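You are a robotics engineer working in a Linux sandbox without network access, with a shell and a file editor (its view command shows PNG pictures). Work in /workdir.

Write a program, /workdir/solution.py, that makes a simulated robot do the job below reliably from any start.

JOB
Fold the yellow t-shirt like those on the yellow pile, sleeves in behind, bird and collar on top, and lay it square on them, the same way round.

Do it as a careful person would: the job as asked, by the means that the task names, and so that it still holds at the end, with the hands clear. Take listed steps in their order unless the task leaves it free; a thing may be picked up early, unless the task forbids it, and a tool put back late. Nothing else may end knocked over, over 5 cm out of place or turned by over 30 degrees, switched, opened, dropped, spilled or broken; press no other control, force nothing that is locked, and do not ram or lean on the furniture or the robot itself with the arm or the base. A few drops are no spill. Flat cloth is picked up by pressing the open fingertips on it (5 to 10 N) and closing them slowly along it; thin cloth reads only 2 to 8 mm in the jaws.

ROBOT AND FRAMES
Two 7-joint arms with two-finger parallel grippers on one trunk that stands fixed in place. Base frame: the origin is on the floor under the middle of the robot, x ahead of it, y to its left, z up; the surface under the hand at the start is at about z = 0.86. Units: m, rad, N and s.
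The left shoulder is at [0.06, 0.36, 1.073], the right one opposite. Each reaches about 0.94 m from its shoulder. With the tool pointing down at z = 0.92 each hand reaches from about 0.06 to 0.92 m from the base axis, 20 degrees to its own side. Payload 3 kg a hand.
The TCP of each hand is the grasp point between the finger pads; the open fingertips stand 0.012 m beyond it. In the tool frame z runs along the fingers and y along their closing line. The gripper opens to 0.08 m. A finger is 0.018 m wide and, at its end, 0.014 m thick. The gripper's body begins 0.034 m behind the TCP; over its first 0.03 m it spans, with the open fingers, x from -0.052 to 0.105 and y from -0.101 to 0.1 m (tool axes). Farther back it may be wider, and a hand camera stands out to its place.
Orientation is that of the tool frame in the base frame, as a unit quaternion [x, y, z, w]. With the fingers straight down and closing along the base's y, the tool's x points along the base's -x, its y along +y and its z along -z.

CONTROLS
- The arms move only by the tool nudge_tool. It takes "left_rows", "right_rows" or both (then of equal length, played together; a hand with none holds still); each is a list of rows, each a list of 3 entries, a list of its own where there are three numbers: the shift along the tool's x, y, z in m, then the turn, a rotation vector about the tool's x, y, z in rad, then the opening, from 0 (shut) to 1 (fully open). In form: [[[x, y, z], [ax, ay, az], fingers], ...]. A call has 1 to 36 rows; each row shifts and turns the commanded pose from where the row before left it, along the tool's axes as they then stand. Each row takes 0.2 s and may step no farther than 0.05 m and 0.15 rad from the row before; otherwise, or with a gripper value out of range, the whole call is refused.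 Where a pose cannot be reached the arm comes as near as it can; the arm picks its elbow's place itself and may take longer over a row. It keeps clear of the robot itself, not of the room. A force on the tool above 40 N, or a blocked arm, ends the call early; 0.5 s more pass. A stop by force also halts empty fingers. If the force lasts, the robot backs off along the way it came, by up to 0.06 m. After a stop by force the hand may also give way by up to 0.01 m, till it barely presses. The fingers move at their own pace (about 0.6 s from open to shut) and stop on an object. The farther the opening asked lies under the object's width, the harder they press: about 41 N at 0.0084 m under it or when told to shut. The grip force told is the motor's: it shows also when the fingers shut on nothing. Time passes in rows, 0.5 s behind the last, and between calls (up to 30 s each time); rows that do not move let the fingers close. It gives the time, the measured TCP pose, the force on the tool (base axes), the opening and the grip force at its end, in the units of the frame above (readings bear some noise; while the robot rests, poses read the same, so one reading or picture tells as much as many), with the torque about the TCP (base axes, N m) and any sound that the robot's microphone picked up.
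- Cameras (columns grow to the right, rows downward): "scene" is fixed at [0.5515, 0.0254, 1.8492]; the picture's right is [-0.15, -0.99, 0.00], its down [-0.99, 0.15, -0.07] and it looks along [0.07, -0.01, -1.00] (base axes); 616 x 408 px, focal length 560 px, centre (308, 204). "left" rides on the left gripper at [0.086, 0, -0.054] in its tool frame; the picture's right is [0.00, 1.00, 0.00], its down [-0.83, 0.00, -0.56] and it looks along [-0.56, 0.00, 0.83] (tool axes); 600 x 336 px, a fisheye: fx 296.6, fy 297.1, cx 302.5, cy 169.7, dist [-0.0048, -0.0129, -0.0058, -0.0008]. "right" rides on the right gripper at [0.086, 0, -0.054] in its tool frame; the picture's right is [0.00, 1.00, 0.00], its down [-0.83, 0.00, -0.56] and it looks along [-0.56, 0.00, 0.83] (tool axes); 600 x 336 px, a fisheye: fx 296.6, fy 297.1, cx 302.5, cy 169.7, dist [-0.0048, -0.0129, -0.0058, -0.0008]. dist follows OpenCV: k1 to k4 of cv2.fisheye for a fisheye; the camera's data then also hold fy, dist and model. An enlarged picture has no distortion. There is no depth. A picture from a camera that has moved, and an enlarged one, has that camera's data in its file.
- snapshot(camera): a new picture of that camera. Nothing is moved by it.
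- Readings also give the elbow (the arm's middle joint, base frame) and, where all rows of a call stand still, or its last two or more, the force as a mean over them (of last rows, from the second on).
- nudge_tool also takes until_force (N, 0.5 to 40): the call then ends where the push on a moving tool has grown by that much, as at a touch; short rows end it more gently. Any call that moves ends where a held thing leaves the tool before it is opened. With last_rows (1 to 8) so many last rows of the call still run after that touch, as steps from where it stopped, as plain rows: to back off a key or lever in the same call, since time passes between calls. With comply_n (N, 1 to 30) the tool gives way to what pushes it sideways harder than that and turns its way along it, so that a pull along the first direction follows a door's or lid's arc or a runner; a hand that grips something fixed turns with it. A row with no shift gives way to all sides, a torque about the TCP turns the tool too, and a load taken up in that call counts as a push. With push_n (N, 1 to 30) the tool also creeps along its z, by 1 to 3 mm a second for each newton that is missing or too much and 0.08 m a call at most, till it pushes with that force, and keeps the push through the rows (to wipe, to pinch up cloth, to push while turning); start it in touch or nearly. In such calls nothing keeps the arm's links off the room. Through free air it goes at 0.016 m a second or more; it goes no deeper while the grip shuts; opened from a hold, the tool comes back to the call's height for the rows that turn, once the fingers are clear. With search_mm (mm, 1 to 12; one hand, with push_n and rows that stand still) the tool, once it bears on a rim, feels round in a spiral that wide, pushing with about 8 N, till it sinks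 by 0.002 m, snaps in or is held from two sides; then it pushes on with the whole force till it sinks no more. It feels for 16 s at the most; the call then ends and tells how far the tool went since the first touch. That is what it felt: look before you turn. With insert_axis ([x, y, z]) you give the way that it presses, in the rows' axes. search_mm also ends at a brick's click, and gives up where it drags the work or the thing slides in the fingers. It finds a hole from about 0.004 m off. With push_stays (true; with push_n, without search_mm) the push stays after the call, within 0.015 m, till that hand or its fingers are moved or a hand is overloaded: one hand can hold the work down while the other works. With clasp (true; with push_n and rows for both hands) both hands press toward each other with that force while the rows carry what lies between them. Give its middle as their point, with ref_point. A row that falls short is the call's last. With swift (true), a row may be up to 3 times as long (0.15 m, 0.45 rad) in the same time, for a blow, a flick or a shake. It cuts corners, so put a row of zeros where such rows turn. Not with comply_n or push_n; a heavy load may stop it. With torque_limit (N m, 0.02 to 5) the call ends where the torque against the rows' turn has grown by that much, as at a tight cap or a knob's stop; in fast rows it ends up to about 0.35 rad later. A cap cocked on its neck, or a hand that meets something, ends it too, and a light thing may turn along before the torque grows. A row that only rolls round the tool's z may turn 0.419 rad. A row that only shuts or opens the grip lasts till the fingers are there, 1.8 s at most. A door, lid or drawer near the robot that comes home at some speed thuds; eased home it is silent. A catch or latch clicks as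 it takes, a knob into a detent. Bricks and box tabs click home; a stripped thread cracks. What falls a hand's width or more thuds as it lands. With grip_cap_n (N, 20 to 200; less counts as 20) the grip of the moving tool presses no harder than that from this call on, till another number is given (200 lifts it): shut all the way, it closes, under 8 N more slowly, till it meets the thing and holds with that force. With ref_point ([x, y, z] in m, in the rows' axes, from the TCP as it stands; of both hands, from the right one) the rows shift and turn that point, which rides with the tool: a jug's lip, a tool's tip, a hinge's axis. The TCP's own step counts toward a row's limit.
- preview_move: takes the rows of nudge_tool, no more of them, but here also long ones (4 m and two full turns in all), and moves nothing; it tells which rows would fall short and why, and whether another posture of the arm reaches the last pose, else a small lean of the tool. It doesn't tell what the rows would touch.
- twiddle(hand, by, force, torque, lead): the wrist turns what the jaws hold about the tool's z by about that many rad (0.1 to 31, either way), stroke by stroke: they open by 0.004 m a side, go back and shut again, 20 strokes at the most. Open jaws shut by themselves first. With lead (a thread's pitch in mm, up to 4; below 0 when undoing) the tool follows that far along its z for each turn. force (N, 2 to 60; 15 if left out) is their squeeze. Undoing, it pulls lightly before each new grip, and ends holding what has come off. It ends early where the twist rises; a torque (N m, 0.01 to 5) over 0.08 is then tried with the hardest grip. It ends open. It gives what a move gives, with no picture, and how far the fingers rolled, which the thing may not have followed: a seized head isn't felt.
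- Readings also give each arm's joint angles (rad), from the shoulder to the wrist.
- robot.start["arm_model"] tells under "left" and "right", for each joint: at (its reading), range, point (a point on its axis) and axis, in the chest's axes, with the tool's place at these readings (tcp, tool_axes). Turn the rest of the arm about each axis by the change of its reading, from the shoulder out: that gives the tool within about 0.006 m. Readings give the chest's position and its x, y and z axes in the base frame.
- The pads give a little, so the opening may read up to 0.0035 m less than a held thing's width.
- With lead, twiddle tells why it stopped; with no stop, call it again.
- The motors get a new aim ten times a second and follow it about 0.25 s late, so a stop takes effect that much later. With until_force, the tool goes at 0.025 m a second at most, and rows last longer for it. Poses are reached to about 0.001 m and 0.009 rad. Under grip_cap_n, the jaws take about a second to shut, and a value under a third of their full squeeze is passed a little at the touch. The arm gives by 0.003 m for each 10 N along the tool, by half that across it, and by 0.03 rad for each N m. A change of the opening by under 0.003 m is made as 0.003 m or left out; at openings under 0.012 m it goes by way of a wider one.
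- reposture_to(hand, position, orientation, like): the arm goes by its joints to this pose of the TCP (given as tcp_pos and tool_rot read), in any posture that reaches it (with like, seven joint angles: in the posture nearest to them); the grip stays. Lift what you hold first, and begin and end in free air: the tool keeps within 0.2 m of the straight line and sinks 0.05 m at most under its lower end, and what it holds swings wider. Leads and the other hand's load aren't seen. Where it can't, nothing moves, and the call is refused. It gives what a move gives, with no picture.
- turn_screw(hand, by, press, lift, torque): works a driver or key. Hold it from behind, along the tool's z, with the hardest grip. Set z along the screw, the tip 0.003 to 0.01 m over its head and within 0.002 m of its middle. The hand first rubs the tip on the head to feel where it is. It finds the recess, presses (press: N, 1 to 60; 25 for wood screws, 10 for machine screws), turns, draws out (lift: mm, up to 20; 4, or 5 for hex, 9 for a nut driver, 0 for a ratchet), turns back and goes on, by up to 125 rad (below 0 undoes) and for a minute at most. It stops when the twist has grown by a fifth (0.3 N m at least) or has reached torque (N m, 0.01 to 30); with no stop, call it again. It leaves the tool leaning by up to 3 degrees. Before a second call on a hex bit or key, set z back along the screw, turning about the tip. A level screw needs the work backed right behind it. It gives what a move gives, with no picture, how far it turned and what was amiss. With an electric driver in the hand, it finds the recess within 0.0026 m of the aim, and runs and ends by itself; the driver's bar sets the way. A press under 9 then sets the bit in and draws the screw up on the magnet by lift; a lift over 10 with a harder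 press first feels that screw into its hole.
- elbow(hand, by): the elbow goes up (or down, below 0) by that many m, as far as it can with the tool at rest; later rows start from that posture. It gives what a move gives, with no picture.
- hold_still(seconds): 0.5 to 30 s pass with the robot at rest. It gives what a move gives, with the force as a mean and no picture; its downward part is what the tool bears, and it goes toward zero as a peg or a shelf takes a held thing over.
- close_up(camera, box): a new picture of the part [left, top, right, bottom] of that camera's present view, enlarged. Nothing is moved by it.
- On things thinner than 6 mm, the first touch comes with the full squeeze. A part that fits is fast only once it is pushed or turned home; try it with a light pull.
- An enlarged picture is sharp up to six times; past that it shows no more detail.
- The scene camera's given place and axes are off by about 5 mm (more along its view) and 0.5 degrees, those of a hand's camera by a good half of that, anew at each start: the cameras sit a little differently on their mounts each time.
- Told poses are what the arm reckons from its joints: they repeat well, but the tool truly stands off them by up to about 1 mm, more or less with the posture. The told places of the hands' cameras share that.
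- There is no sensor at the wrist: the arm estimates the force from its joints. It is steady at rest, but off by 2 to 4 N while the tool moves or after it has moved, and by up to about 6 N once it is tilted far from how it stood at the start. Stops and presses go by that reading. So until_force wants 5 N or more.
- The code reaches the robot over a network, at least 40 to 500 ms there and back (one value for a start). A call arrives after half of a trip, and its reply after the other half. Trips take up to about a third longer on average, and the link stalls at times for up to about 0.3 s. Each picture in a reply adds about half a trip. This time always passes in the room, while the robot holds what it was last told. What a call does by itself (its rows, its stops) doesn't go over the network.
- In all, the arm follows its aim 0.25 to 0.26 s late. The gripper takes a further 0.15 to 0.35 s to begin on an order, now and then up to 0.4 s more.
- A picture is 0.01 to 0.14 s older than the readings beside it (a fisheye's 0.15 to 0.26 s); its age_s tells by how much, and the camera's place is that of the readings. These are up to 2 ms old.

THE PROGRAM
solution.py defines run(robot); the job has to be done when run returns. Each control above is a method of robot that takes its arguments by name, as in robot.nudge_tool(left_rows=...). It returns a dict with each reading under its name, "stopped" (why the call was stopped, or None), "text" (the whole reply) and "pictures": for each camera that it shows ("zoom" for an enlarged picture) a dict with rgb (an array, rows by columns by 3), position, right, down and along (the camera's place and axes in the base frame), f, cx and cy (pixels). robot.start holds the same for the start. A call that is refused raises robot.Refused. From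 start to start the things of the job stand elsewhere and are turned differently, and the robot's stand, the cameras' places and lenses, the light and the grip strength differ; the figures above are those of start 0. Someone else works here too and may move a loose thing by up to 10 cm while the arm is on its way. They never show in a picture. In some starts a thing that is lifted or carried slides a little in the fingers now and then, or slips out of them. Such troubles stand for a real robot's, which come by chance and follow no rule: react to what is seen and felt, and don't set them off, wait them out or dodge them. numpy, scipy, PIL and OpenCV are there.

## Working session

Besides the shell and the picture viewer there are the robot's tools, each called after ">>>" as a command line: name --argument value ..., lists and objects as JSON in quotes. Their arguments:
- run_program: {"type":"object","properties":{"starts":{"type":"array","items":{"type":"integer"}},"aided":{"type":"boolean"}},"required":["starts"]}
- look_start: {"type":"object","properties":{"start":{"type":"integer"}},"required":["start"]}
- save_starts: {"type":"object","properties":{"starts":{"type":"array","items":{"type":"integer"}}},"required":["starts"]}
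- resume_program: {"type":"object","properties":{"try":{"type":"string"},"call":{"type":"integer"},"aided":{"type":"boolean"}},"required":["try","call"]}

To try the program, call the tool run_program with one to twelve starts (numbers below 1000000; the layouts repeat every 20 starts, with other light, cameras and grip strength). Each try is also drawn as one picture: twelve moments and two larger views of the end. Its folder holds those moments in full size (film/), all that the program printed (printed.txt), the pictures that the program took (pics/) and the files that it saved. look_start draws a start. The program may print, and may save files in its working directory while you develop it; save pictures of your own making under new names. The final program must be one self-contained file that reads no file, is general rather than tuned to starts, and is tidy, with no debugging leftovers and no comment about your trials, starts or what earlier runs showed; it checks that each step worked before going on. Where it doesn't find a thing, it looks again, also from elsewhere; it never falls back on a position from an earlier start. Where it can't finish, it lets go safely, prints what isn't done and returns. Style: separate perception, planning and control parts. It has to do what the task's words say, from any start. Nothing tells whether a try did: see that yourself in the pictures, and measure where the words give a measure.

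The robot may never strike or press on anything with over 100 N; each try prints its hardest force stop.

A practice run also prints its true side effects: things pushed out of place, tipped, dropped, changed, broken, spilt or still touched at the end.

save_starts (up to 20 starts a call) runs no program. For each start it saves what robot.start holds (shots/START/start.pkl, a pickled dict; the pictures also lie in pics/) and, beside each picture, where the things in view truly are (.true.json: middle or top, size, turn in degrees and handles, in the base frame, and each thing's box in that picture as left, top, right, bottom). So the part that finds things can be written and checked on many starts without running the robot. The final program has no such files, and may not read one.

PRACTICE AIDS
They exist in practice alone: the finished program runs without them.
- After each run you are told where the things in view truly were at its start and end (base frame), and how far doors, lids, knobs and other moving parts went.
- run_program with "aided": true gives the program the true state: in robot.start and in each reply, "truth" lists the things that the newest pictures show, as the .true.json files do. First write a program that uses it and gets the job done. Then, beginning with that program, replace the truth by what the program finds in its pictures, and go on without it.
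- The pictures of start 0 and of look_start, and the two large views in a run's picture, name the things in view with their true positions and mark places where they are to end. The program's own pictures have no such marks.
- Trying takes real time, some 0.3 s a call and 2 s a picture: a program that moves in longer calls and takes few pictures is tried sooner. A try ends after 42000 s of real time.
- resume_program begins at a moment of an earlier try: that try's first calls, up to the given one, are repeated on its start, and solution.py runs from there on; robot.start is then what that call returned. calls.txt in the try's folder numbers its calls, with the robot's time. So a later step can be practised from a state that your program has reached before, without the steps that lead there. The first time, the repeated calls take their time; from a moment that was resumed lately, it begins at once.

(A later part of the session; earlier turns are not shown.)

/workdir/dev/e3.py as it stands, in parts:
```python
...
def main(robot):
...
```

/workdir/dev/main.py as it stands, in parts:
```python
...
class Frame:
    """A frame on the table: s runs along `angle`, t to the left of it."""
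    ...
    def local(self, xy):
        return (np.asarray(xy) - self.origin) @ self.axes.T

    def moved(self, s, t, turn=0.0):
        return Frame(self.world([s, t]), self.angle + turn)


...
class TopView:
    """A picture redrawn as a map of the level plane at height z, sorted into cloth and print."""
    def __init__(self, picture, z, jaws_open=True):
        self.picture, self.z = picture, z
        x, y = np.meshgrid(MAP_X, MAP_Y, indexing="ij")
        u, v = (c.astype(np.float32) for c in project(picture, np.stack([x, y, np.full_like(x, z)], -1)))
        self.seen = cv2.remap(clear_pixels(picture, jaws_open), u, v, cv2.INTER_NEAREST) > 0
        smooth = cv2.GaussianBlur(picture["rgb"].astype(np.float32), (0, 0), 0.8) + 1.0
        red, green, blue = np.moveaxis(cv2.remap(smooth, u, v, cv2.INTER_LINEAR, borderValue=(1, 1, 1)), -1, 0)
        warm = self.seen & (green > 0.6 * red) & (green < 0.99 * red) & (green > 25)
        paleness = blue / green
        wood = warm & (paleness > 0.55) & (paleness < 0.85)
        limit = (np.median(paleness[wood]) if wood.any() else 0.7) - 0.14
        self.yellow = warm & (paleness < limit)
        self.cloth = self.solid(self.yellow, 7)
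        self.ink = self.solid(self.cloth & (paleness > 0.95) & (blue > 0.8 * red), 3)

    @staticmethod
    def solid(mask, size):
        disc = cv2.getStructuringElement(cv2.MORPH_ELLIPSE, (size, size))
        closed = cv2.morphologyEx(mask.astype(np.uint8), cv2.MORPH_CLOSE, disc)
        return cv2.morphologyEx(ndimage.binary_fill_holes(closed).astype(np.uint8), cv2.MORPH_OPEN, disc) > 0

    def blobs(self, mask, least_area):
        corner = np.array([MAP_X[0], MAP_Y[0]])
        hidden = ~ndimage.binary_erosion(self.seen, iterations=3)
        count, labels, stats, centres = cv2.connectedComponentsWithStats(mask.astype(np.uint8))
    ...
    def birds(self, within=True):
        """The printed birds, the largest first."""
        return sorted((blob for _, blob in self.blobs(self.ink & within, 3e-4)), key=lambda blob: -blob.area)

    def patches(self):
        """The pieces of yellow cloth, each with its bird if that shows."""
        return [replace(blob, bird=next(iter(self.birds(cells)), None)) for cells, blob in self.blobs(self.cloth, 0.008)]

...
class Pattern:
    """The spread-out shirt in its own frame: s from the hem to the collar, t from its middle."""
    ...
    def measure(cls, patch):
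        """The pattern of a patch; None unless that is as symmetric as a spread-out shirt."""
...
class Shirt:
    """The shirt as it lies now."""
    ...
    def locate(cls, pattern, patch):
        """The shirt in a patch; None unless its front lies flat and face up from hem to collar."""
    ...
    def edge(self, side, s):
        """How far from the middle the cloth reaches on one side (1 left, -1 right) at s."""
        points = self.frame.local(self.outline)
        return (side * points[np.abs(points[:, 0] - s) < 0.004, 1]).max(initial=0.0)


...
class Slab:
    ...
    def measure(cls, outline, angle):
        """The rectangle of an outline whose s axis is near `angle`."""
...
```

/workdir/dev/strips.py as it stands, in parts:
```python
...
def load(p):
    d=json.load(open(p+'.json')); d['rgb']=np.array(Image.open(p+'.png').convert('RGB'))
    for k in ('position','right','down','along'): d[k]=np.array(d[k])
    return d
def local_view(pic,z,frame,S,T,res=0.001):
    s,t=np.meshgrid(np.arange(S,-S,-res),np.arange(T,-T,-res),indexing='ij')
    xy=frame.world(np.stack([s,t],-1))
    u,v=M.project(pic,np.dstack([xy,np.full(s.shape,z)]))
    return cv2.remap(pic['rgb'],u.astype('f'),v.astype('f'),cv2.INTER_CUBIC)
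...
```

```bash
cd /workdir && cat dev/wrap.py dev/variants.py dev/build.sh dev/t2.py && head -c 600 dev/starts.py
```

```text
# ======== development wrapper
import time as _time, traceback as _tb, re as _re
_log = None
_count = {}
DRY = False
PEEK = True
def note(*things):
    with np.printoptions(precision=4, suppress=True, legacy='1.25'):
        print('##', _re.sub(r'(\d\.\d{4})\d+', r'\1', ' '.join(str(t) for t in things)), file=_log, flush=True)
class _Proxy:
    def __init__(s, r): s._r = r; s.start = r.start; s.Refused = r.Refused; s.t0 = _time.time(); s.n = 0
    def __getattr__(s, name):
        f = getattr(s._r, name)
        def g(**kw):
            try: l = f(**kw)
            except s.Refused as e:
                note('REFUSED', name, kw.get('hand'), kw.get('position'), e); raise
            s.n += 1
            extra = {k: (len(v) if k.endswith('rows') else v) for k, v in kw.items() if k not in ('position', 'orientation', 'like') and (k != 'right_rows' or 'left_rows' not in kw)}
            line = '%d %s %s real=%.0f' % (s.n, name, extra, _time.time() - s.t0)
            move = name not in ('snapshot', 'close_up')
            if 'left_tcp_pos' in l and move:
                line += ' t=%.1f ' % l['t'] + ' '.join('%s %s Fz%.1f w%.4f' % (h[0], np.round(l[h + '_tcp_pos'], 4).tolist(), l[h + '_wrist_force'][2], l[h + '_gripper_width']) for h in HANDS)
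            print(line, file=_log)
            for ln in l['text'].split('\n'):
                if not ln.startswith(('t:', 'left_', 'right_', 'chest', 'left joints allow', 'right joints allow', 'pictures')) and move: print('    NOTE', ln[:300], file=_log)
            if 'left_joint angles' in l and move: print('    Q', l['left_joint angles'], l['right_joint angles'], file=_log)
            if l.get('truth') and not move:
                for t in l['truth']:
                    if t['name'] == 'yellow t-shirt': print('    TRUTH', {k: t[k] for k in ('corners', 'own_corners', 'neck', 'top_z', 'centre')}, file=_log)
            _log.flush()
            return l
        return g
def _save(p, name):
    _count[name] = _count.get(name, 0) + 1
    cv2.imwrite('p%d_%s.jpg' % (_count[name], name), np.ascontiguousarray(p['rgb'][..., ::-1]), [1, 92])
def _after(owner, name, hook):
    space = owner if isinstance(owner, dict) else None
    old = space[name] if space else getattr(owner, name)
    def new(*a, **k):
        r = old(*a, **k); hook(r, *a); return r
    if space: space[name] = new
    else: setattr(owner, name, new)
def _shot(self, hand, name): _save(self.robot.snapshot(camera=hand)['pictures'][hand], name)
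def _sides(self):
    a, c = self.arms, self.pile.frame.origin
    try:
        for hand, sg, dy in (('left', 1, 0.17), ('right', -1, -0.19)):
            pose = (np.array([c[0], c[1] + dy, 1.05]), tilted(tool_down(-sg * np.pi / 2), sg * np.pi / 2, 0.45))
            a.travel(hand, pose); a.shift({hand: [0, 0, -0.08]}); _shot(self, hand, 'side_' + hand); a.shift({hand: [0, 0.04 * sg, 0.1]})
        self.stand_back()
    except Trouble as e: note('sides', e)
def _hooks():
    G = globals()
    _after(G, 'calibrate', lambda r, s, h: note('calib', len(s), *r))
    _after(Folder, 'measure_pile', lambda r, f, *a: note('pile', f.pile.frame, f.pile.length, f.pile.width, f.pile.top, f.pile.bird_centre, f.pile.bird_area))
    _after(Folder, 'survey', lambda r, f: note('pattern', f.pattern.outline[:, 0].max(), f.pattern.sleeve_reach, f.pattern.bird_centre, f.pattern.bird_area))
    _after(Folder, 'look', lambda r, f: note('look', r.frame, [[round(1000 * r.edge(sd, s)) for s in (0.02, 0.1, 0.18, 0.25, 0.31)] for sd in (1, -1)]))
    _after(TopView, 'mismatch', lambda r, *a: note('mismatch', r))
    _after(Pile, 'placed_by', lambda r, p, v: note('placed_by', r and (p.frame.local(r.frame.origin), wrap(r.frame.angle - p.frame.angle), p.shift_to(r))))
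    _after(Folder, 'pinch', lambda r, f, *a: note('pinched', '%.1f/%.1f' % tuple(1000 * f.arms.width(h) for h in HANDS)))
    _after(G, 'waist_pinch', lambda r, sh, *a: note('strip', Slab.measure(sh.outline, sh.frame.angle), r))
    _after(G, 'faults', lambda r, pk, pile: note('end', r, pile.frame.local(pk.outline).min(0), pile.frame.local(pk.outline).max(0), pk.bird and pile.frame.local(pk.bird.centre)))
    if PEEK and not DRY:
        old = Folder.inspect
        def inspect(self):
            try: old(self)
            finally: _sides(self)
        Folder.inspect = inspect
def _dry(robot):
    """Plays the whole job 3 cm above the cloth."""
    f = Folder(robot); f.survey(); shirt = f.look(); f.table += 0.03; f.pile.top += 0.02
    Arms.press = lambda s: None; Folder.check_grip = lambda s, l: None
    wj = Arms.work_jaws; Arms.work_jaws = lambda s, o, **k: wj(s, o[-1:])
    mm = TopView.mismatch; TopView.mismatch = lambda s, o: 0.0
    Pile.placed_by = lambda s, v: None
    def step(name, fn):
        try: fn(); note('dry ok', name)
        except Trouble as e:
            print(name, e); note('dry FAIL', name, e); f.let_go()
        f.stand_back()
    shirt = replace(shirt, frame=Frame(shirt.frame.origin + DRY, shirt.frame.angle))
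    side = leading_side(shirt)
    end = turning_fold(shirt, f.pile, f.table, SIDE_OPENING).drape[-1]
    step('op1', lambda: f.fold_side(shirt, [1, -1], SIDE_OPENING))
    fr = Frame(end.at(-0.012).centre + [0, DRY[1] / 2], end.angle + (0 if side == 1 else np.pi)).moved(-END_INSET - end.span / 2, -side * half_width(f.pile))
    o = f.pattern.outline.copy(); o[:, 1] = o[:, 1].clip(-0.07, 0.07)
    shirt = Shirt(f.pattern, fr, fr.world(o))
    step('op2', lambda: f.fold_side(shirt, [-side], SIDE_OPENING))
    step('op1b', lambda: f.fold_side(shirt, [side], SIDE_OPENING))
    step('op3', lambda: f.stack(shirt, WAIST_OPENING))
_real_run = run
def run(robot):
    global _log
    _log = open('log.txt', 'w')
    _c = [t for t in robot.start.get('truth', []) if t['name'] == 'yellow t-shirt']
    _n = min(_STARTS, key=lambda n: np.linalg.norm(np.array(_STARTS[n]) - np.r_[robot.start['left_tcp_pos'], robot.start['right_tcp_pos']]))
    globals().update(_VARIANTS.get('all', {})); globals().update(_VARIANTS.get(_n, {})); note('variant', _n, _VARIANTS.get(_n), robot.start['left_tcp_pos'])
    _hooks()
    try: (_dry if DRY else _real_run)(_Proxy(robot))
    except Exception:
        _tb.print_exc(file=_log); print(_tb.format_exc()[-300:])
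    _log.close()
_VARIANTS = {0: dict(SCAN=True), 1: dict(SCAN=True), 4: dict(), 12: dict(), 5: dict(HANG_LEAN=0.42), 17: dict(HANG_LEAN=0.42),
 7: dict(HANG_LEAN=0.3, HANG_SPAN=-0.03), 8: dict(HANG_LEAN=0.3, HANG_SPAN=-0.03)}
cd /workdir && cat dev/main.py dev/starts.py dev/variants.py dev/wrap.py > solution.py && python -c "import solution"
import sys,glob,time; sys.path.insert(0,'dev')
from main import *
from strips import load
for d in sorted(glob.glob('runs/009_start*'))+['runs/006_start8','runs/007_start3']:
    R=sorted(glob.glob(d+'/pics/*_right.png')); Lf=sorted(glob.glob(d+'/pics/*_left.png'))
    t=time.time()
    p=max(TopView(load(R[1][:-4]),0.865).patches(),key=lambda p:p.area); pat=Pattern.measure(p)
    v=TopView(load(Lf[3][:-4]),0.904); pile=Pile.from_views(min(TopView(v.picture,0.892).patches(),key=lambda p:p.area),v.birds()[0],0.904)
    out=[d[5:],'%.0f %.0f'%(pat.bird_area*1e6,pile.bird_area*1e6),np.round(pile.bird_centre,3)]
    for f in R[1:]:
        pic=load(f[:-4])
        if pic['position'][2]>1.3:
            ps=[p for p in TopView(pic,0.865).patches() if p.area>0.04]
            if ps:
                sh=Shirt.locate(pat,ps[0]); out.append(('%.2f'%(ps[0].bird.area/pat.bird_area) if ps[0].bird else None, sh and (round(sh.frame.angle,3),[is_folded(sh,s,pile) for s in (1,-1)])))
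    for f in Lf[1:]+R[1:]:
        pic=load(f[:-4])
        if 1.08<pic['position'][2]<1.16 and pic['position'][0]>0.62 and pic['position'][1]>0.05:
            r=pile.placed_by(TopView(pic,0.904,False)); out.append(r and round(pile.shift_to(r),3))
    print(*out,'%.1fs'%(time.time()-t))
_STARTS = {0: [0.568, 0.368, 1.2261, 0.6243, -0.2408, 1.2103], 1: [0.4643, 0.2603, 1.2258, 0.5784, -0.1543, 1.1246], 2: [0.5931, 0.2736, 1.1729, 0.4828, -0.1902, 1.2017], 3: [0.4826, 0.2344, 1.1933, 0.5262, -0.1656, 1.215], 4: [0.5744, 0.3075, 1.1774, 0.6346, -0.2069, 1.2032], 5: [0.5259, 0.3269, 1.2279, 0.5059, -0.1136, 1.1254], 6: [0.5634, 0.3059, 1.1382, 0.6241, -0.2285, 1.1852], 7: [0.5502, 0.3455, 1.1842, 0.5145, -0.1878, 1.1787], 8: [0.5423, 0.355, 1.171, 0.5499, -0.1782, 1.2013], 9: [0.5726, 0.3753, 1.1801, 0.5448, -0.1531, 1.1758], 10: [0.6341, 0.2929, 1.195, 0.6259, -0.1832, 1.2065], 
```

```bash
cd /workdir && sed -n 340,515p dev/main.py
```

```text
EDGE_INSET = 0.015          # of the waist's pinches from the folded edges
SPREAD = 0.012              # a folded shirt gets this much wider while it hangs
TAPER = 0.002               # and more so at its shoulders
PITCH = 0.4                 # lays a pinched crease over toward the outside


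def tool_down(yaw):
    """Fingers straight down; at yaw 0 the camera is on the robot's side of the hand."""
    return Rotation.from_euler("z", yaw) * Rotation.from_quat([0, 1, 0, 0])


def tilted(rotation, toward, angle):
    """The tool with its wrist leaning by `angle` toward the heading `toward`."""
    return Rotation.from_rotvec(angle * np.append(unit(toward + np.pi / 2), 0)) * rotation


def stretch(hand, position, rotation):
    """Least distance from the shoulder to the wrist's centre at this pose."""
    axis = rotation.apply(UP)
    to_shoulder = SHOULDER[hand] - (position - 0.207 * axis)
    axial = to_shoulder @ axis
    return np.hypot(axial, np.linalg.norm(to_shoulder - axial * axis) - 0.088)


def eased(hand, position, rotation):
    """The tool leaning toward its shoulder as little as the arm's reach needs."""
    toward = heading(SHOULDER[hand] - position)
    for angle in np.arange(0, 0.8, 0.01):
        leaning = tilted(rotation, toward, angle)
        if stretch(hand, position, leaning) < 0.708:
            break
    return leaning


def look_pose(hand, target, height, yaw=0.0, tilt=0.16):
    """The pose whose camera faces a point from `height` above it; with more tilt it looks more steeply down."""
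    rotation = tilted(tool_down(yaw), yaw, tilt)
    camera = target + height * np.append(-np.tan(0.5 - tilt) * unit(yaw), 1.0)
    position = camera - rotation.apply(CAMERA_IN_TOOL)
    return position, eased(hand, position, rotation)


def survey_poses(hand, mark):
    """Poses that show a mark from several sides and in several parts of the picture."""
    inward = -1 if hand == "left" else 1
    return [look_pose(hand, mark + [0, aside, 0], height, inward * yaw)
            for aside, height, yaw in ((0.14, 0.3, 0.0), (-0.14, 0.3, 0.0), (0.0, 0.24, 1.4), (0.0, 0.3, 2.6))]


@dataclass(frozen=True)
class Hold:
    """Both hands on one crease. The jaws close across it and the cameras are on the outside."""
    centre: np.ndarray
    angle: float            # heading from the left hand to the right
    span: float
    z: float                # of the fingertips
    lean: float = 0.0       # wrists apart
    pitch: float = 0.0      # wrists toward the right of the crease's heading

    @classmethod
    def between(cls, left, right, z, lean=0.0):
        return cls((left + right) / 2, heading(right - left), distance(left, right), z, lean)

    def pose(self, hand):
        outward = self.angle + (np.pi if hand == "left" else 0)
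        rotation = tilted(tool_down(outward - np.pi), outward, self.lean)
        rotation = tilted(rotation, self.angle - np.pi / 2, self.pitch)
        tip = np.append(self.centre + self.span / 2 * unit(outward), self.z)
        rotation = eased(hand, tip + TIP * UP, rotation)
        return tip - TIP * rotation.apply(UP), rotation

    def at(self, across=0.0, **changes):
        """The hold moved toward the right of the crease's heading."""
        return replace(self, centre=self.centre + across * unit(self.angle - np.pi / 2), **changes)

    def blend(self, other, share):
        return Hold(*((1 - share) * getattr(self, field.name) + share * getattr(other, field.name) for field in fields(self)))


@dataclass
class Fold:
    """The holds of one fold: where to pinch, the way up, and the way down."""
    pinch: Hold
    lift: list
    drape: list


def half_width(pile):
    return (pile.width - SPREAD) / 2


def crease_ends(shirt, side, pile):
    """The hem and shoulder pinches (s, t) of one side's crease."""
    hem, top = side * (half_width(pile) + TAPER), side * (half_width(pile) - TAPER)
    return np.array([[END_INSET, hem], [shirt.pattern.shoulder(top) - END_INSET, top]])


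def is_folded(shirt, side, pile):
    ends = crease_ends(shirt, side, pile) * [1, side]
    return all(shirt.edge(side, s) < t + 0.015 for s, t in np.linspace(ends[0], ends[1], 30))


def leading_side(shirt):
    """The side to fold first: with the hands uncrossed on its crease, it lies to their left."""
    return 1 if np.cos(shirt.frame.angle + np.pi / 3) > 0 else -1


def side_pinch(shirt, side, pile, table):
    return Hold.between(*shirt.frame.world(crease_ends(shirt, side, pile)[::leading_side(shirt)]), table + 0.003)


def tuck(end, outward, table):
    """The last holds of a side fold, shallow so that the short flap at the hem is swept under."""
    return [end.at(-outward * behind, z=table + height, pitch=outward * PITCH)
            for behind, height in ((0.065, 0.048), (0.03, 0.024), (0.0, 0.016))]


def turning_fold(shirt, pile, table, opening):
    """Lift the shirt clear by its leading crease, turn it aslant for both arms, and drape it over the flap."""
    side = leading_side(shirt)
    start = side_pinch(shirt, side, pile, table)
    centre, angle = ([0.688, -0.085], -0.87) if side == 1 else ([0.668, -0.165], -2.09)
    clear_of_pile = np.clip(pile.corners[:, 1].min() - 0.135, -0.06, 0.0)
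    end = replace(start, centre=np.add(centre, [0, clear_of_pile]), angle=angle)
    hang = half_width(pile) + shirt.pattern.sleeve_reach - opening / 2
    top = end.at(hang + 0.06, z=table + hang + 0.03)
    lift = [start.blend(top, 0.12).at(z=table + 0.15), start.blend(top, 0.35).at(z=table + hang + 0.015), top]
    return Fold(start, lift, [end.at(hang + 0.03, z=table + hang), *tuck(end, -1, table)])


def standing_fold(shirt, side, pile, table, opening):
    """Raise one crease toward the other till its sleeve hangs free, then drape it back over the flap."""
    start = side_pinch(shirt, side, pile, table)
    outward = -side * leading_side(shirt)
    high = table + shirt.pattern.sleeve_reach - half_width(pile) - opening / 2 + 0.02
    lift = [start.at(outward * (short - 2 * half_width(pile)), z=high) for short in (0.053, 0.038)]
    return Fold(start, lift, tuck(start, outward, table))


def waist_pinch(shirt, pile, table):
    """The hold across the strip, a pile's length from the collar, and the length of the part below it."""
    strip = Slab.measure(shirt.outline, shirt.frame.angle)
    s = min(strip.length / 2 - pile.length - 0.002, -0.004)
    square = replace(shirt, frame=strip.frame)
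    left, right = (strip.frame.world([s, side * (square.edge(side, s) - EDGE_INSET)]) for side in (1, -1))
    return Hold.between(left, right, table + 0.008, lean=0.13), strip.length / 2 + s


def stacking_fold(start, lower_length, pile, opening):
    """Carry the halved strip past the pile's collar end and swing it down onto the pile, taut all the way.

    While it hangs the fingers toe in, which keeps the side flaps shut.
    """
    hang = lower_length + 0.012 - opening / 2
    reach = hang + 0.035
    end = replace(start, centre=pile.frame.world([0.021 - pile.length / 2, 0]), lean=0.3,
                  angle=start.angle + wrap(pile.frame.angle - np.pi / 2 - start.angle))
    over = end.at(-reach, z=pile.top + hang + 0.025, lean=0.4)
    lift = [start.blend(over, 0.05).at(z=start.z + hang + 0.04), start.blend(over, 0.2).at(z=over.z), over]
    drape = [end.at(-reach * (1 - np.sin(swing)), z=pile.top + 0.022 + (hang - 0.035) * np.cos(swing),
                    lean=np.interp(swing, [np.pi / 4, np.pi / 2], [over.lean, end.lean]), pitch=min(PITCH, 0.8 * swing))
             for swing in np.linspace(0, np.pi / 2, 7)]
    return Fold(start, lift, drape)


# ------------------------------------------------------------------- control

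JAW = 0.08                  # full opening
PRESS_N = 8
POSTURE = {"left": [0.5, 0.6, 0.0, 1.7, 0.0, 1.0, -0.8],        # the right elbow stays out to its side,
           "right": [-0.5, 1.15, 1.3, 1.4, -1.1, 1.3, -1.2]}    # which leaves room for the left hand
TABLE_Z = 0.86
SIDE_OPENING, WAIST_OPENING = 0.035, 0.052      # of the jaws before a pinch
TWO_LAYERS, FOUR_LAYERS = 0.002, 0.0044         # least readings of a good pinch
```

```bash
cd /workdir && cat dev/strips.py dev/ends.py dev/summ.py; ls runs/009_start0 runs/009_start0/pics | head -80; ls shots | head -30
```

```text
import sys,glob,re; sys.path.insert(0,'dev')
import numpy as np, cv2, json
from PIL import Image
import main as M
def load(p):
    d=json.load(open(p+'.json')); d['rgb']=np.array(Image.open(p+'.png').convert('RGB'))
    for k in ('position','right','down','along'): d[k]=np.array(d[k])
    return d
def local_view(pic,z,frame,S,T,res=0.001):
    s,t=np.meshgrid(np.arange(S,-S,-res),np.arange(T,-T,-res),indexing='ij')
    xy=frame.world(np.stack([s,t],-1))
    u,v=M.project(pic,np.dstack([xy,np.full(s.shape,z)]))
    return cv2.remap(pic['rgb'],u.astype('f'),v.astype('f'),cv2.INTER_CUBIC)
if __name__=='__main__':
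    ims=[]
    for d in sorted(glob.glob(f'runs/{sys.argv[1]}_start*'),key=lambda d:int(d.split('start')[1])):
        L=open(d+'/log.txt').read()
        m=re.search(r'## strip Slab\(frame=Frame\(origin=array\(\[(.*?),(.*?)\]\), angle=(.*?)\)',L)
        if not m: continue
        fr=M.Frame(np.array([float(m[1]),float(m[2])]),float(m[3]))
        n=len(re.findall(r"snapshot \{'camera': 'right'\}",L[:m.start()]))
        f=sorted(glob.glob(d+'/pics/*_right.png'))[n][:-4]
        im=local_view(load(f),0.868,fr,0.2,0.1,0.001)[...,::-1].copy(); cv2.putText(im,d.split('_')[1],(2,12),0,0.4,(255,255,0),1); ims.append(im)
    cv2.imwrite('/tmp/m.png',np.hstack(ims))
import sys,glob,re,ast; sys.path.insert(0,'dev')
import numpy as np, cv2, json
import main as M
from strips import load, local_view
ims=[]
for d in sorted(glob.glob(f'runs/{sys.argv[1]}_start*'),key=lambda d:int(d.split('start')[1])):
    L=open(d+'/log.txt').read()
    if '## end' not in L: continue
    n=int(d.split('start')[1])%20
    T=json.load(open(glob.glob(f'shots/{n}/pics/*left.true.json')[0]))['things']+json.load(open(glob.glob(f'shots/{n}/pics/*scene.true.json')[0]))['things']
    pl=max([x for x in T if x['name'].startswith('folded')],key=lambda x:x['centre'][2])
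    fr=M.Frame(np.array(pl['centre'][:2]),np.radians(pl['yaw']+90))
    f=sorted(glob.glob(d+'/pics/*_left.png'))[-2][:-4]
    im=local_view(load(f),0.925,fr,0.13,0.13,0.0008)[...,::-1].copy()
    c=im.shape[0]/2
    for a,b,col in ((0.089,0.0815,(255,255,255)),(0.114,0.1065,(0,0,255))): cv2.rectangle(im,(int(c-b/0.0008),int(c-a/0.0008)),(int(c+b/0.0008),int(c+a/0.0008)),col,1)
    cv2.putText(im,d.split('_')[1],(2,12),0,0.45,(255,255,0),1)
    sides=[cv2.resize(cv2.imread(d+f'/p1_side_{h}.jpg')[::-1,::-1][20:200,140:465],(im.shape[1],180)) for h in ('left','right')]
    ims.append(np.vstack([im]+sides))
cols=min(5,len(ims)) if len(ims)<=10 else 6
while len(ims)%cols: ims.append(np.zeros_like(ims[0]))
cv2.imwrite('/tmp/m.png',np.vstack([np.hstack(ims[i:i+cols]) for i in range(0,len(ims),cols)]))
import sys,re,glob,ast,numpy as np
run=sys.argv[1]
for d in sorted(glob.glob(f'runs/{run}_start*'),key=lambda d:int(d.split('start')[1])):
    L=open(d+'/log.txt').read().split('\n')
    out=[d.split('_')[1]]
    last=None; w=[]
    for i,l in enumerate(L):
        if 'TRUTH' in l: last=ast.literal_eval(l.strip()[6:])
        m=re.search(r'Fz\S+ w(\S+) r .* w(\S+)',l)
        if m: lw=m.groups()
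        if l.startswith('## peek raised'): w.append('%.1f/%.1f'%(float(lw[0])*1e3,float(lw[1])*1e3))
        if l.startswith('## fold 1'): out.append('f1 '+l[l.rfind('['):]+' top%.3f'%last['top_z'])
        if l.startswith('## strip'):
            o=np.array(last['own_corners'])
            out.append('strip '+' '.join(re.findall(r'(?:length|width)=([\d.]+)',l))+' hemgap %.3f top%.3f'%(np.linalg.norm(o[0,:2]-o[1,:2]),last['top_z']))
        if l.startswith('## end'):
            c=np.array(last['corners'])[:,:2]; o=np.array(last['own_corners'])
            out.append('end '+' '.join(re.findall(r'(?:length|width)=([\d.]+)',l))+' sides '+str(np.round(np.linalg.norm(c-np.roll(c,1,0),axis=1),3))+' hemgap %.3f top%.3f'%(np.linalg.norm(o[0,:2]-o[1,:2]),last['top_z']))
    print(' | '.join(out),w)
runs/009_start0:
calls.txt
film
film.png
log.txt
p1_down_left.jpg
p1_down_right.jpg
p1_left_left.jpg
p1_left_right.jpg
p1_lifted_left.jpg
p1_lifted_right.jpg
p1_mid_left.jpg
p1_mid_right.jpg
p1_raised_left.jpg
p1_raised_right.jpg
p1_scan.jpg
p1_side_left.jpg
p1_side_right.jpg
p2_scan.jpg
p3_scan.jpg
p4_scan.jpg
p5_scan.jpg
p6_scan.jpg
p7_scan.jpg
p8_scan.jpg
pics
printed.txt
solution.py

runs/009_start0/pics:
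000_left.json
000_left.png
000_right.json
000_right.png
000_scene.json
000_scene.png
002_right.json
002_right.png
003_left.json
003_left.png
005_left.json
005_left.png
008_left.json
008_left.png
029_right.json
029_right.png
047_right.json
047_right.png
057_left.json
057_left.png
058_right.json
058_right.png
061_left.json
061_left.png
062_right.json
062_right.png
064_left.json
064_left.png
067_left.json
067_left.png
069_left.json
069_left.png
071_left.json
071_left.png
074_left.json
074_left.png
076_left.json
076_left.png
078_left.json
078_left.png
080_left.json
080_left.png
084_left.json
084_left.png
085_right.json
085_right.png
088_left.json
088_left.png
089_right.json
089_right.png
0
1
10
11
12
13
14
15
16
17
18
19
2
3
4
5
6
7
8
9
```

```bash
cd /workdir && cat > dev/t3.py <<'E'
import sys,glob; sys.path.insert(0,'dev')
from main import *
from strips import load, local_view
rows=[]
for d in ['runs/009_start0','runs/009_start1','runs/009_start4','runs/009_start7','runs/007_start3','runs/007_start10','runs/007_start2']:
    R=sorted(glob.glob(d+'/pics/*_right.png')); Lf=sorted(glob.glob(d+'/pics/*_left.png'))
    ims=[]
    files=[(R[1],0.865),(R[2],0.865),(R[3],0.865),(Lf[1],0.904),(Lf[3],0.904)]
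    for f in Lf[1:]+R[1:]:
        pic=load(f[:-4])
        if 1.08<pic['position'][2]<1.16 and pic['position'][0]>0.62 and pic['position'][1]>0.05: files.append((f,0.904))
    for f,z in files[:7]:
        pic=load(f[:-4]); v=TopView(pic,z,len(ims)<5)
        m=v.cloth&~ndimage.binary_dilation(v.yellow,iterations=1)
        bl=sorted((b for _,b in v.blobs(m,2e-4)),key=lambda b:-b.area)
        if not bl: ims.append(np.zeros((200,200,3),np.uint8)); continue
        ims.append(local_view(pic,z,Frame(bl[0].centre,0),0.05,0.05,0.0005)[:200,:200])
    while len(ims)<7: ims.append(np.zeros((200,200,3),np.uint8))
    rows.append(np.hstack(ims))
cv2.imwrite('/tmp/m.png',np.vstack(rows)[...,::-1])
E
python dev/t3.py
```

```text
(no output)
```

View /tmp/m.png

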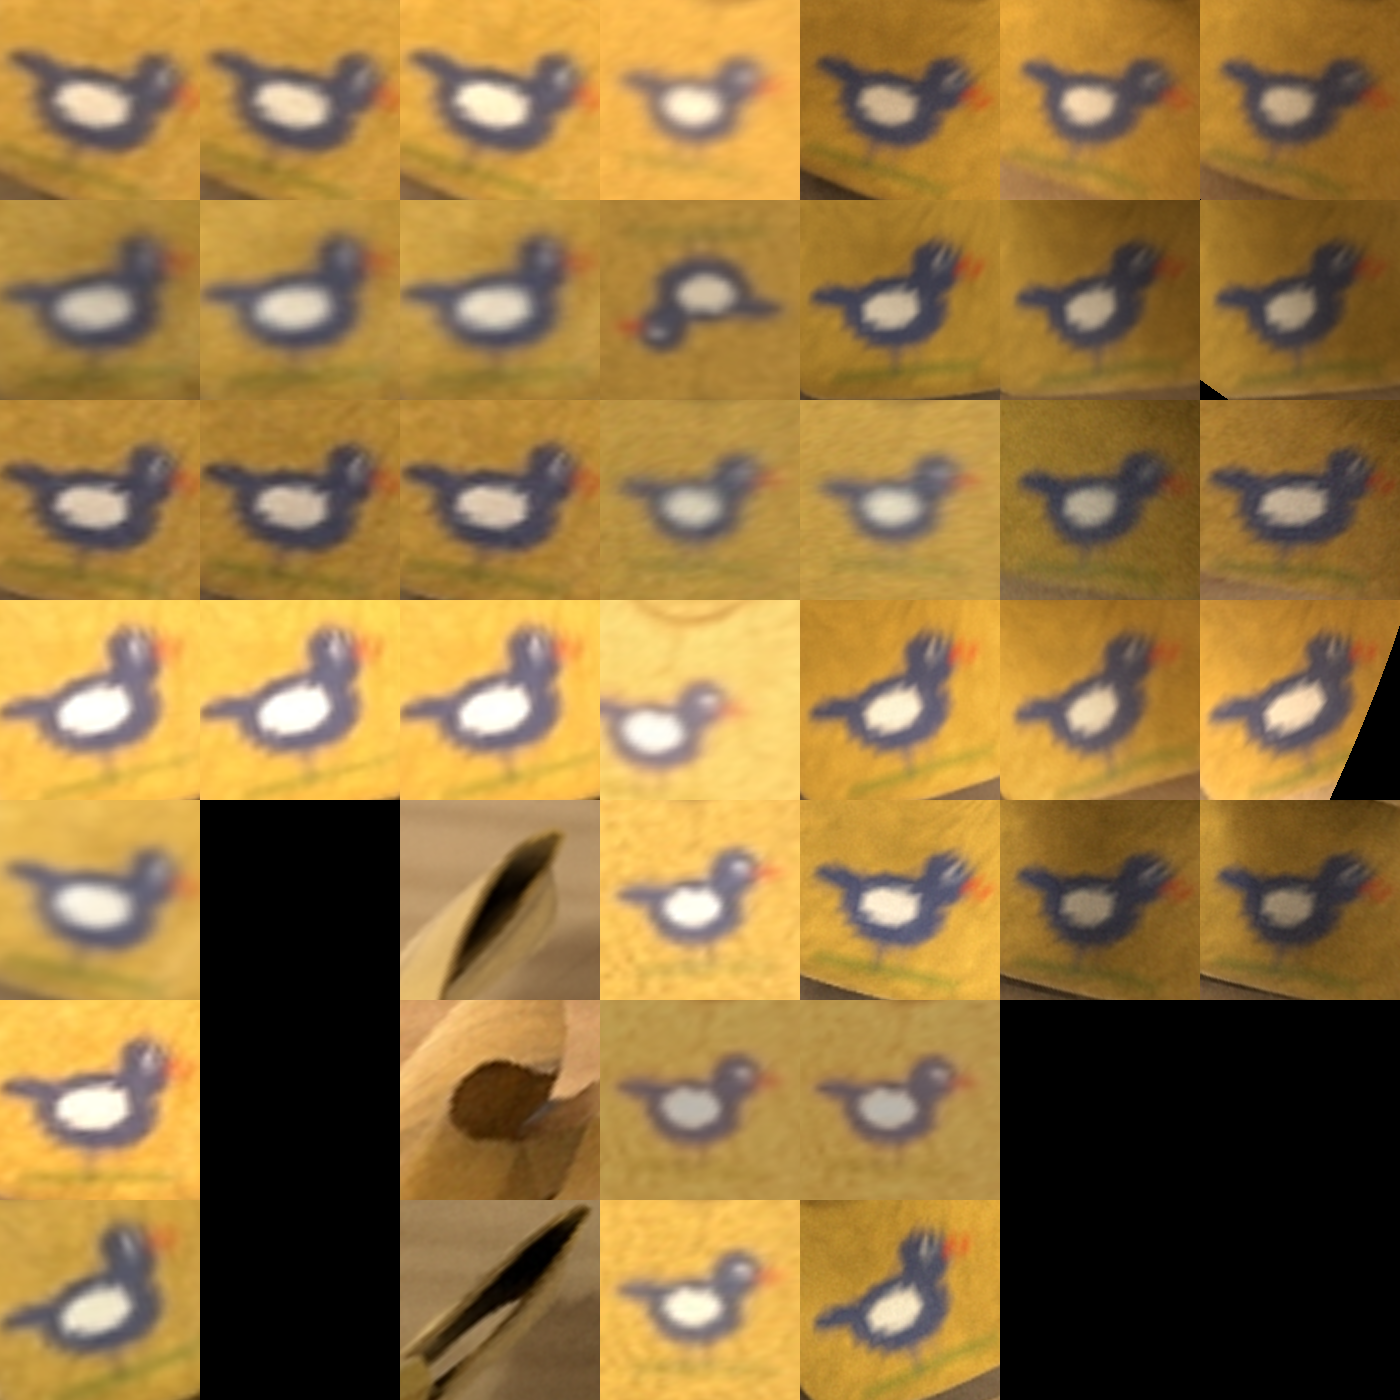

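```bash
cd /workdir && python - <<'E'
s=open('dev/main.py').read()
old=s[s.index("        limit = (np.median(paleness[wood])"):s.index("    @staticmethod\n    def solid")]
new='''        bare = np.median(paleness[wood]) if wood.any() else 0.7
        self.cloth = self.solid(warm & (paleness < bare - 0.14), 7)
        self.ink = self.solid(self.cloth & (paleness > bare + 0.03), 3)
        self.bluish = blue > 0.75 * red

'''
s=s.replace(old,new)
s=s.replace('''        return sorted((blob for _, blob in self.blobs(self.ink & within, 3e-4)), key=lambda blob: -blob.area)
''','''        found = [blob for cells, blob in self.blobs(self.ink & within, 4e-4) if self.bluish[cells].mean() > 0.3]
        return sorted(found, key=lambda blob: -blob.area)
''')
open('dev/main.py','w').write(s)
E
python dev/t2.py
```

```text
009_start0 2293 2110 [-0.033  0.006] ('1.00', (np.float64(-0.168), [False, False])) ('0.99', (np.float64(-0.867), [True, False])) ('1.02', (np.float64(-0.845), [True, False])) ('1.45', None) 0.004 0.005 0.004 0.004 0.004 0.005 0.004 0.004 0.005 0.005 2.9s
009_start1 2281 2096 [-0.033  0.007] ('1.00', (np.float64(-3.123), [False, False])) ('0.98', (np.float64(1.032), [False, True])) ('1.03', (np.float64(1.017), [True, True])) 0.006 0.006 0.003 0.005 0.005 0.005 0.004 0.006 0.006 2.6s
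009_start12 2284 2226 [-0.034  0.006] ('1.00', (np.float64(-2.996), [False, False])) ('0.99', (np.float64(1.022), [False, True])) ('1.02', (np.float64(1.011), [True, True])) ('1.27', None) 0.005 None 1.8s
009_start17 2259 2113 [-0.034  0.006] ('1.00', (np.float64(-2.955), [False, False])) ('1.00', (np.float64(1.03), [False, True])) ('1.04', (np.float64(1.019), [True, True])) 1.2s
009_start4 2348 2097 [-0.033  0.006] ('1.00', (np.float64(-0.064), [False, False])) ('0.98', (np.float64(-0.861), [True, False])) ('0.98', (np.float64(-0.833), [True, True])) 0.009 0.006 1.9s
009_start5 2380 2229 [-0.034  0.007] ('1.00', (np.float64(0.037), [False, False])) ('1.04', (np.float64(-0.851), [True, False])) ('1.06', (np.float64(-0.803), [True, True])) 0.006 0.008 1.9s
009_start7 2327 2178 [-0.034  0.006] ('1.00', (np.float64(-0.143), [False, False])) ('1.00', (np.float64(-0.851), [True, False])) ('1.05', (np.float64(-0.855), [True, True])) 0.008 0.007 1.9s
009_start8 2294 2183 [-0.034  0.006] ('1.00', (np.float64(2.977), [False, False])) ('1.01', (np.float64(1.043), [False, True])) ('1.04', (np.float64(1.026), [True, True])) 0.009 1.7s
006_start8 2285 2183 [-0.034  0.006] ('1.00', (np.float64(2.977), [False, False])) ('1.05', (np.float64(1.055), [False, True])) ('0.75', (np.float64(1.018), [True, False])) 1.2s
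007_start3 2238 2112 [-0.034  0.007] ('1.00', (np.float64(0.057), [False, False])) ('0.96', (np.float64(-0.841), [True, False])) ('1.02', (np.float64(-0.825), [True, True])) 0.004 0.004 2.0s
```

```bash
cd /workdir && cat > dev/t3.py <<'E'
import sys,glob; sys.path.insert(0,'dev')
from main import *
from strips import load, local_view
ims=[]
for d in ['runs/009_start0','runs/006_start8','runs/009_start5']:
    R=sorted(glob.glob(d+'/pics/*_right.png'))
    p=max(TopView(load(R[1][:-4]),0.865).patches(),key=lambda p:p.area); pat=Pattern.measure(p)
    n=0
    for f in R[2:]:
        pic=load(f[:-4])
        if pic['position'][2]>1.3 and n<2:
            n+=1
            ps=[p for p in TopView(pic,0.865).patches() if p.area>0.04]
            sh=Shirt.locate(pat,ps[0]); fr=sh.frame.moved(0.17,0)
            im=local_view(pic,0.865,fr,0.22,0.2,0.0008).copy()
            for pts,col in ((fr.local(sh.outline),(0,0,255)),(pat.outline-[0.17,0],(0,255,0))):
                for s,t in pts[::4]: cv2.circle(im,(int((0.2-t)/0.0008),int((0.22-s)/0.0008)),0,col,1)
            ims.append(im); print(d,[[round(1000*sh.edge(sd,s)) for s in np.linspace(0.02,0.31,10)] for sd in (1,-1)])
cv2.imwrite('/tmp/m.png',np.vstack([np.hstack(ims[0::2]),np.hstack(ims[1::2])])[...,::-1])
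E
python dev/t3.py; sed -n 330,340p dev/main.py
```

```text
runs/009_start0 [[73, 73, 71, 71, 70, 68, 67, 68, 67, 67], [132, 132, 133, 133, 133, 134, 189, 210, 196, 132]]
runs/009_start0 [[74, 74, 73, 70, 69, 68, 67, 66, 65, 63], [83, 84, 83, 83, 82, 82, 82, 84, 85, 86]]
runs/006_start8 [[132, 132, 132, 132, 132, 133, 188, 208, 193, 132], [81, 82, 82, 83, 84, 85, 84, 85, 85, 84]]
runs/006_start8 [[79, 75, 77, 78, 78, 77, 76, 79, 80, 79], [93, 93, 91, 90, 89, 88, 86, 86, 87, 85]]
runs/009_start5 [[75, 74, 75, 74, 75, 74, 72, 72, 73, 73], [135, 136, 136, 136, 137, 137, 189, 210, 213, 155]]
runs/009_start5 [[78, 77, 78, 77, 76, 76, 75, 74, 75, 73], [73, 74, 73, 73, 74, 75, 75, 77, 76, 75]]
    if packet.bird is None or distance(pile.frame.local(packet.bird.centre), pile.bird_centre) > 0.03:
        found.append("its bird is not where the pile's is")
    return found


# ------------------------------------------------------------------ planning

TIP = 0.012                 # fingertips beyond the TCP
CAMERA_IN_TOOL = np.array([0.086, 0.0, -0.054])
SHOULDER = {"left": np.array([0.06, 0.36, 1.073]), "right": np.array([0.06, -0.36, 1.073])}
END_INSET = 0.02            # of a side crease's pinches from the hem and the shoulder
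```

View /tmp/m.png

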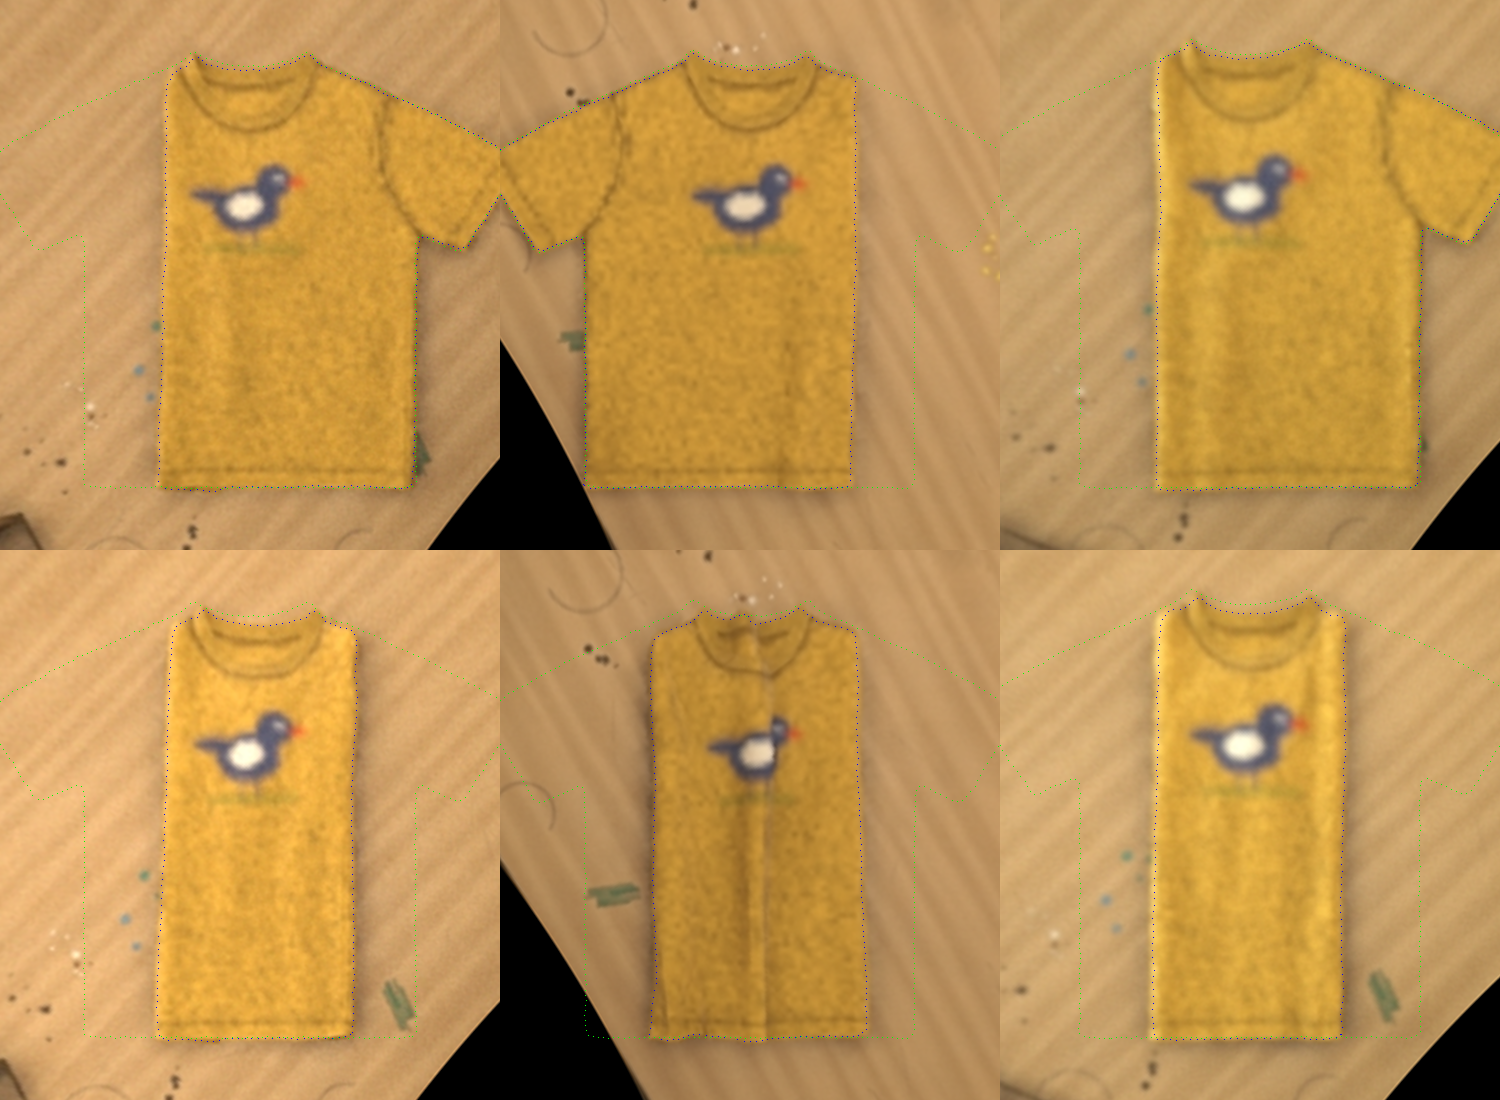

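```bash
cd /workdir && sed -i 's/return all(shirt.edge(side, s) < t + 0.015 for s, t/return all(shirt.edge(side, s) < t + 0.022 for s, t/' dev/main.py && echo "_VARIANTS = {'all': dict(DRY=[0,0.0])}" > dev/variants.py && sh dev/build.sh
```

```text
(no output)
```

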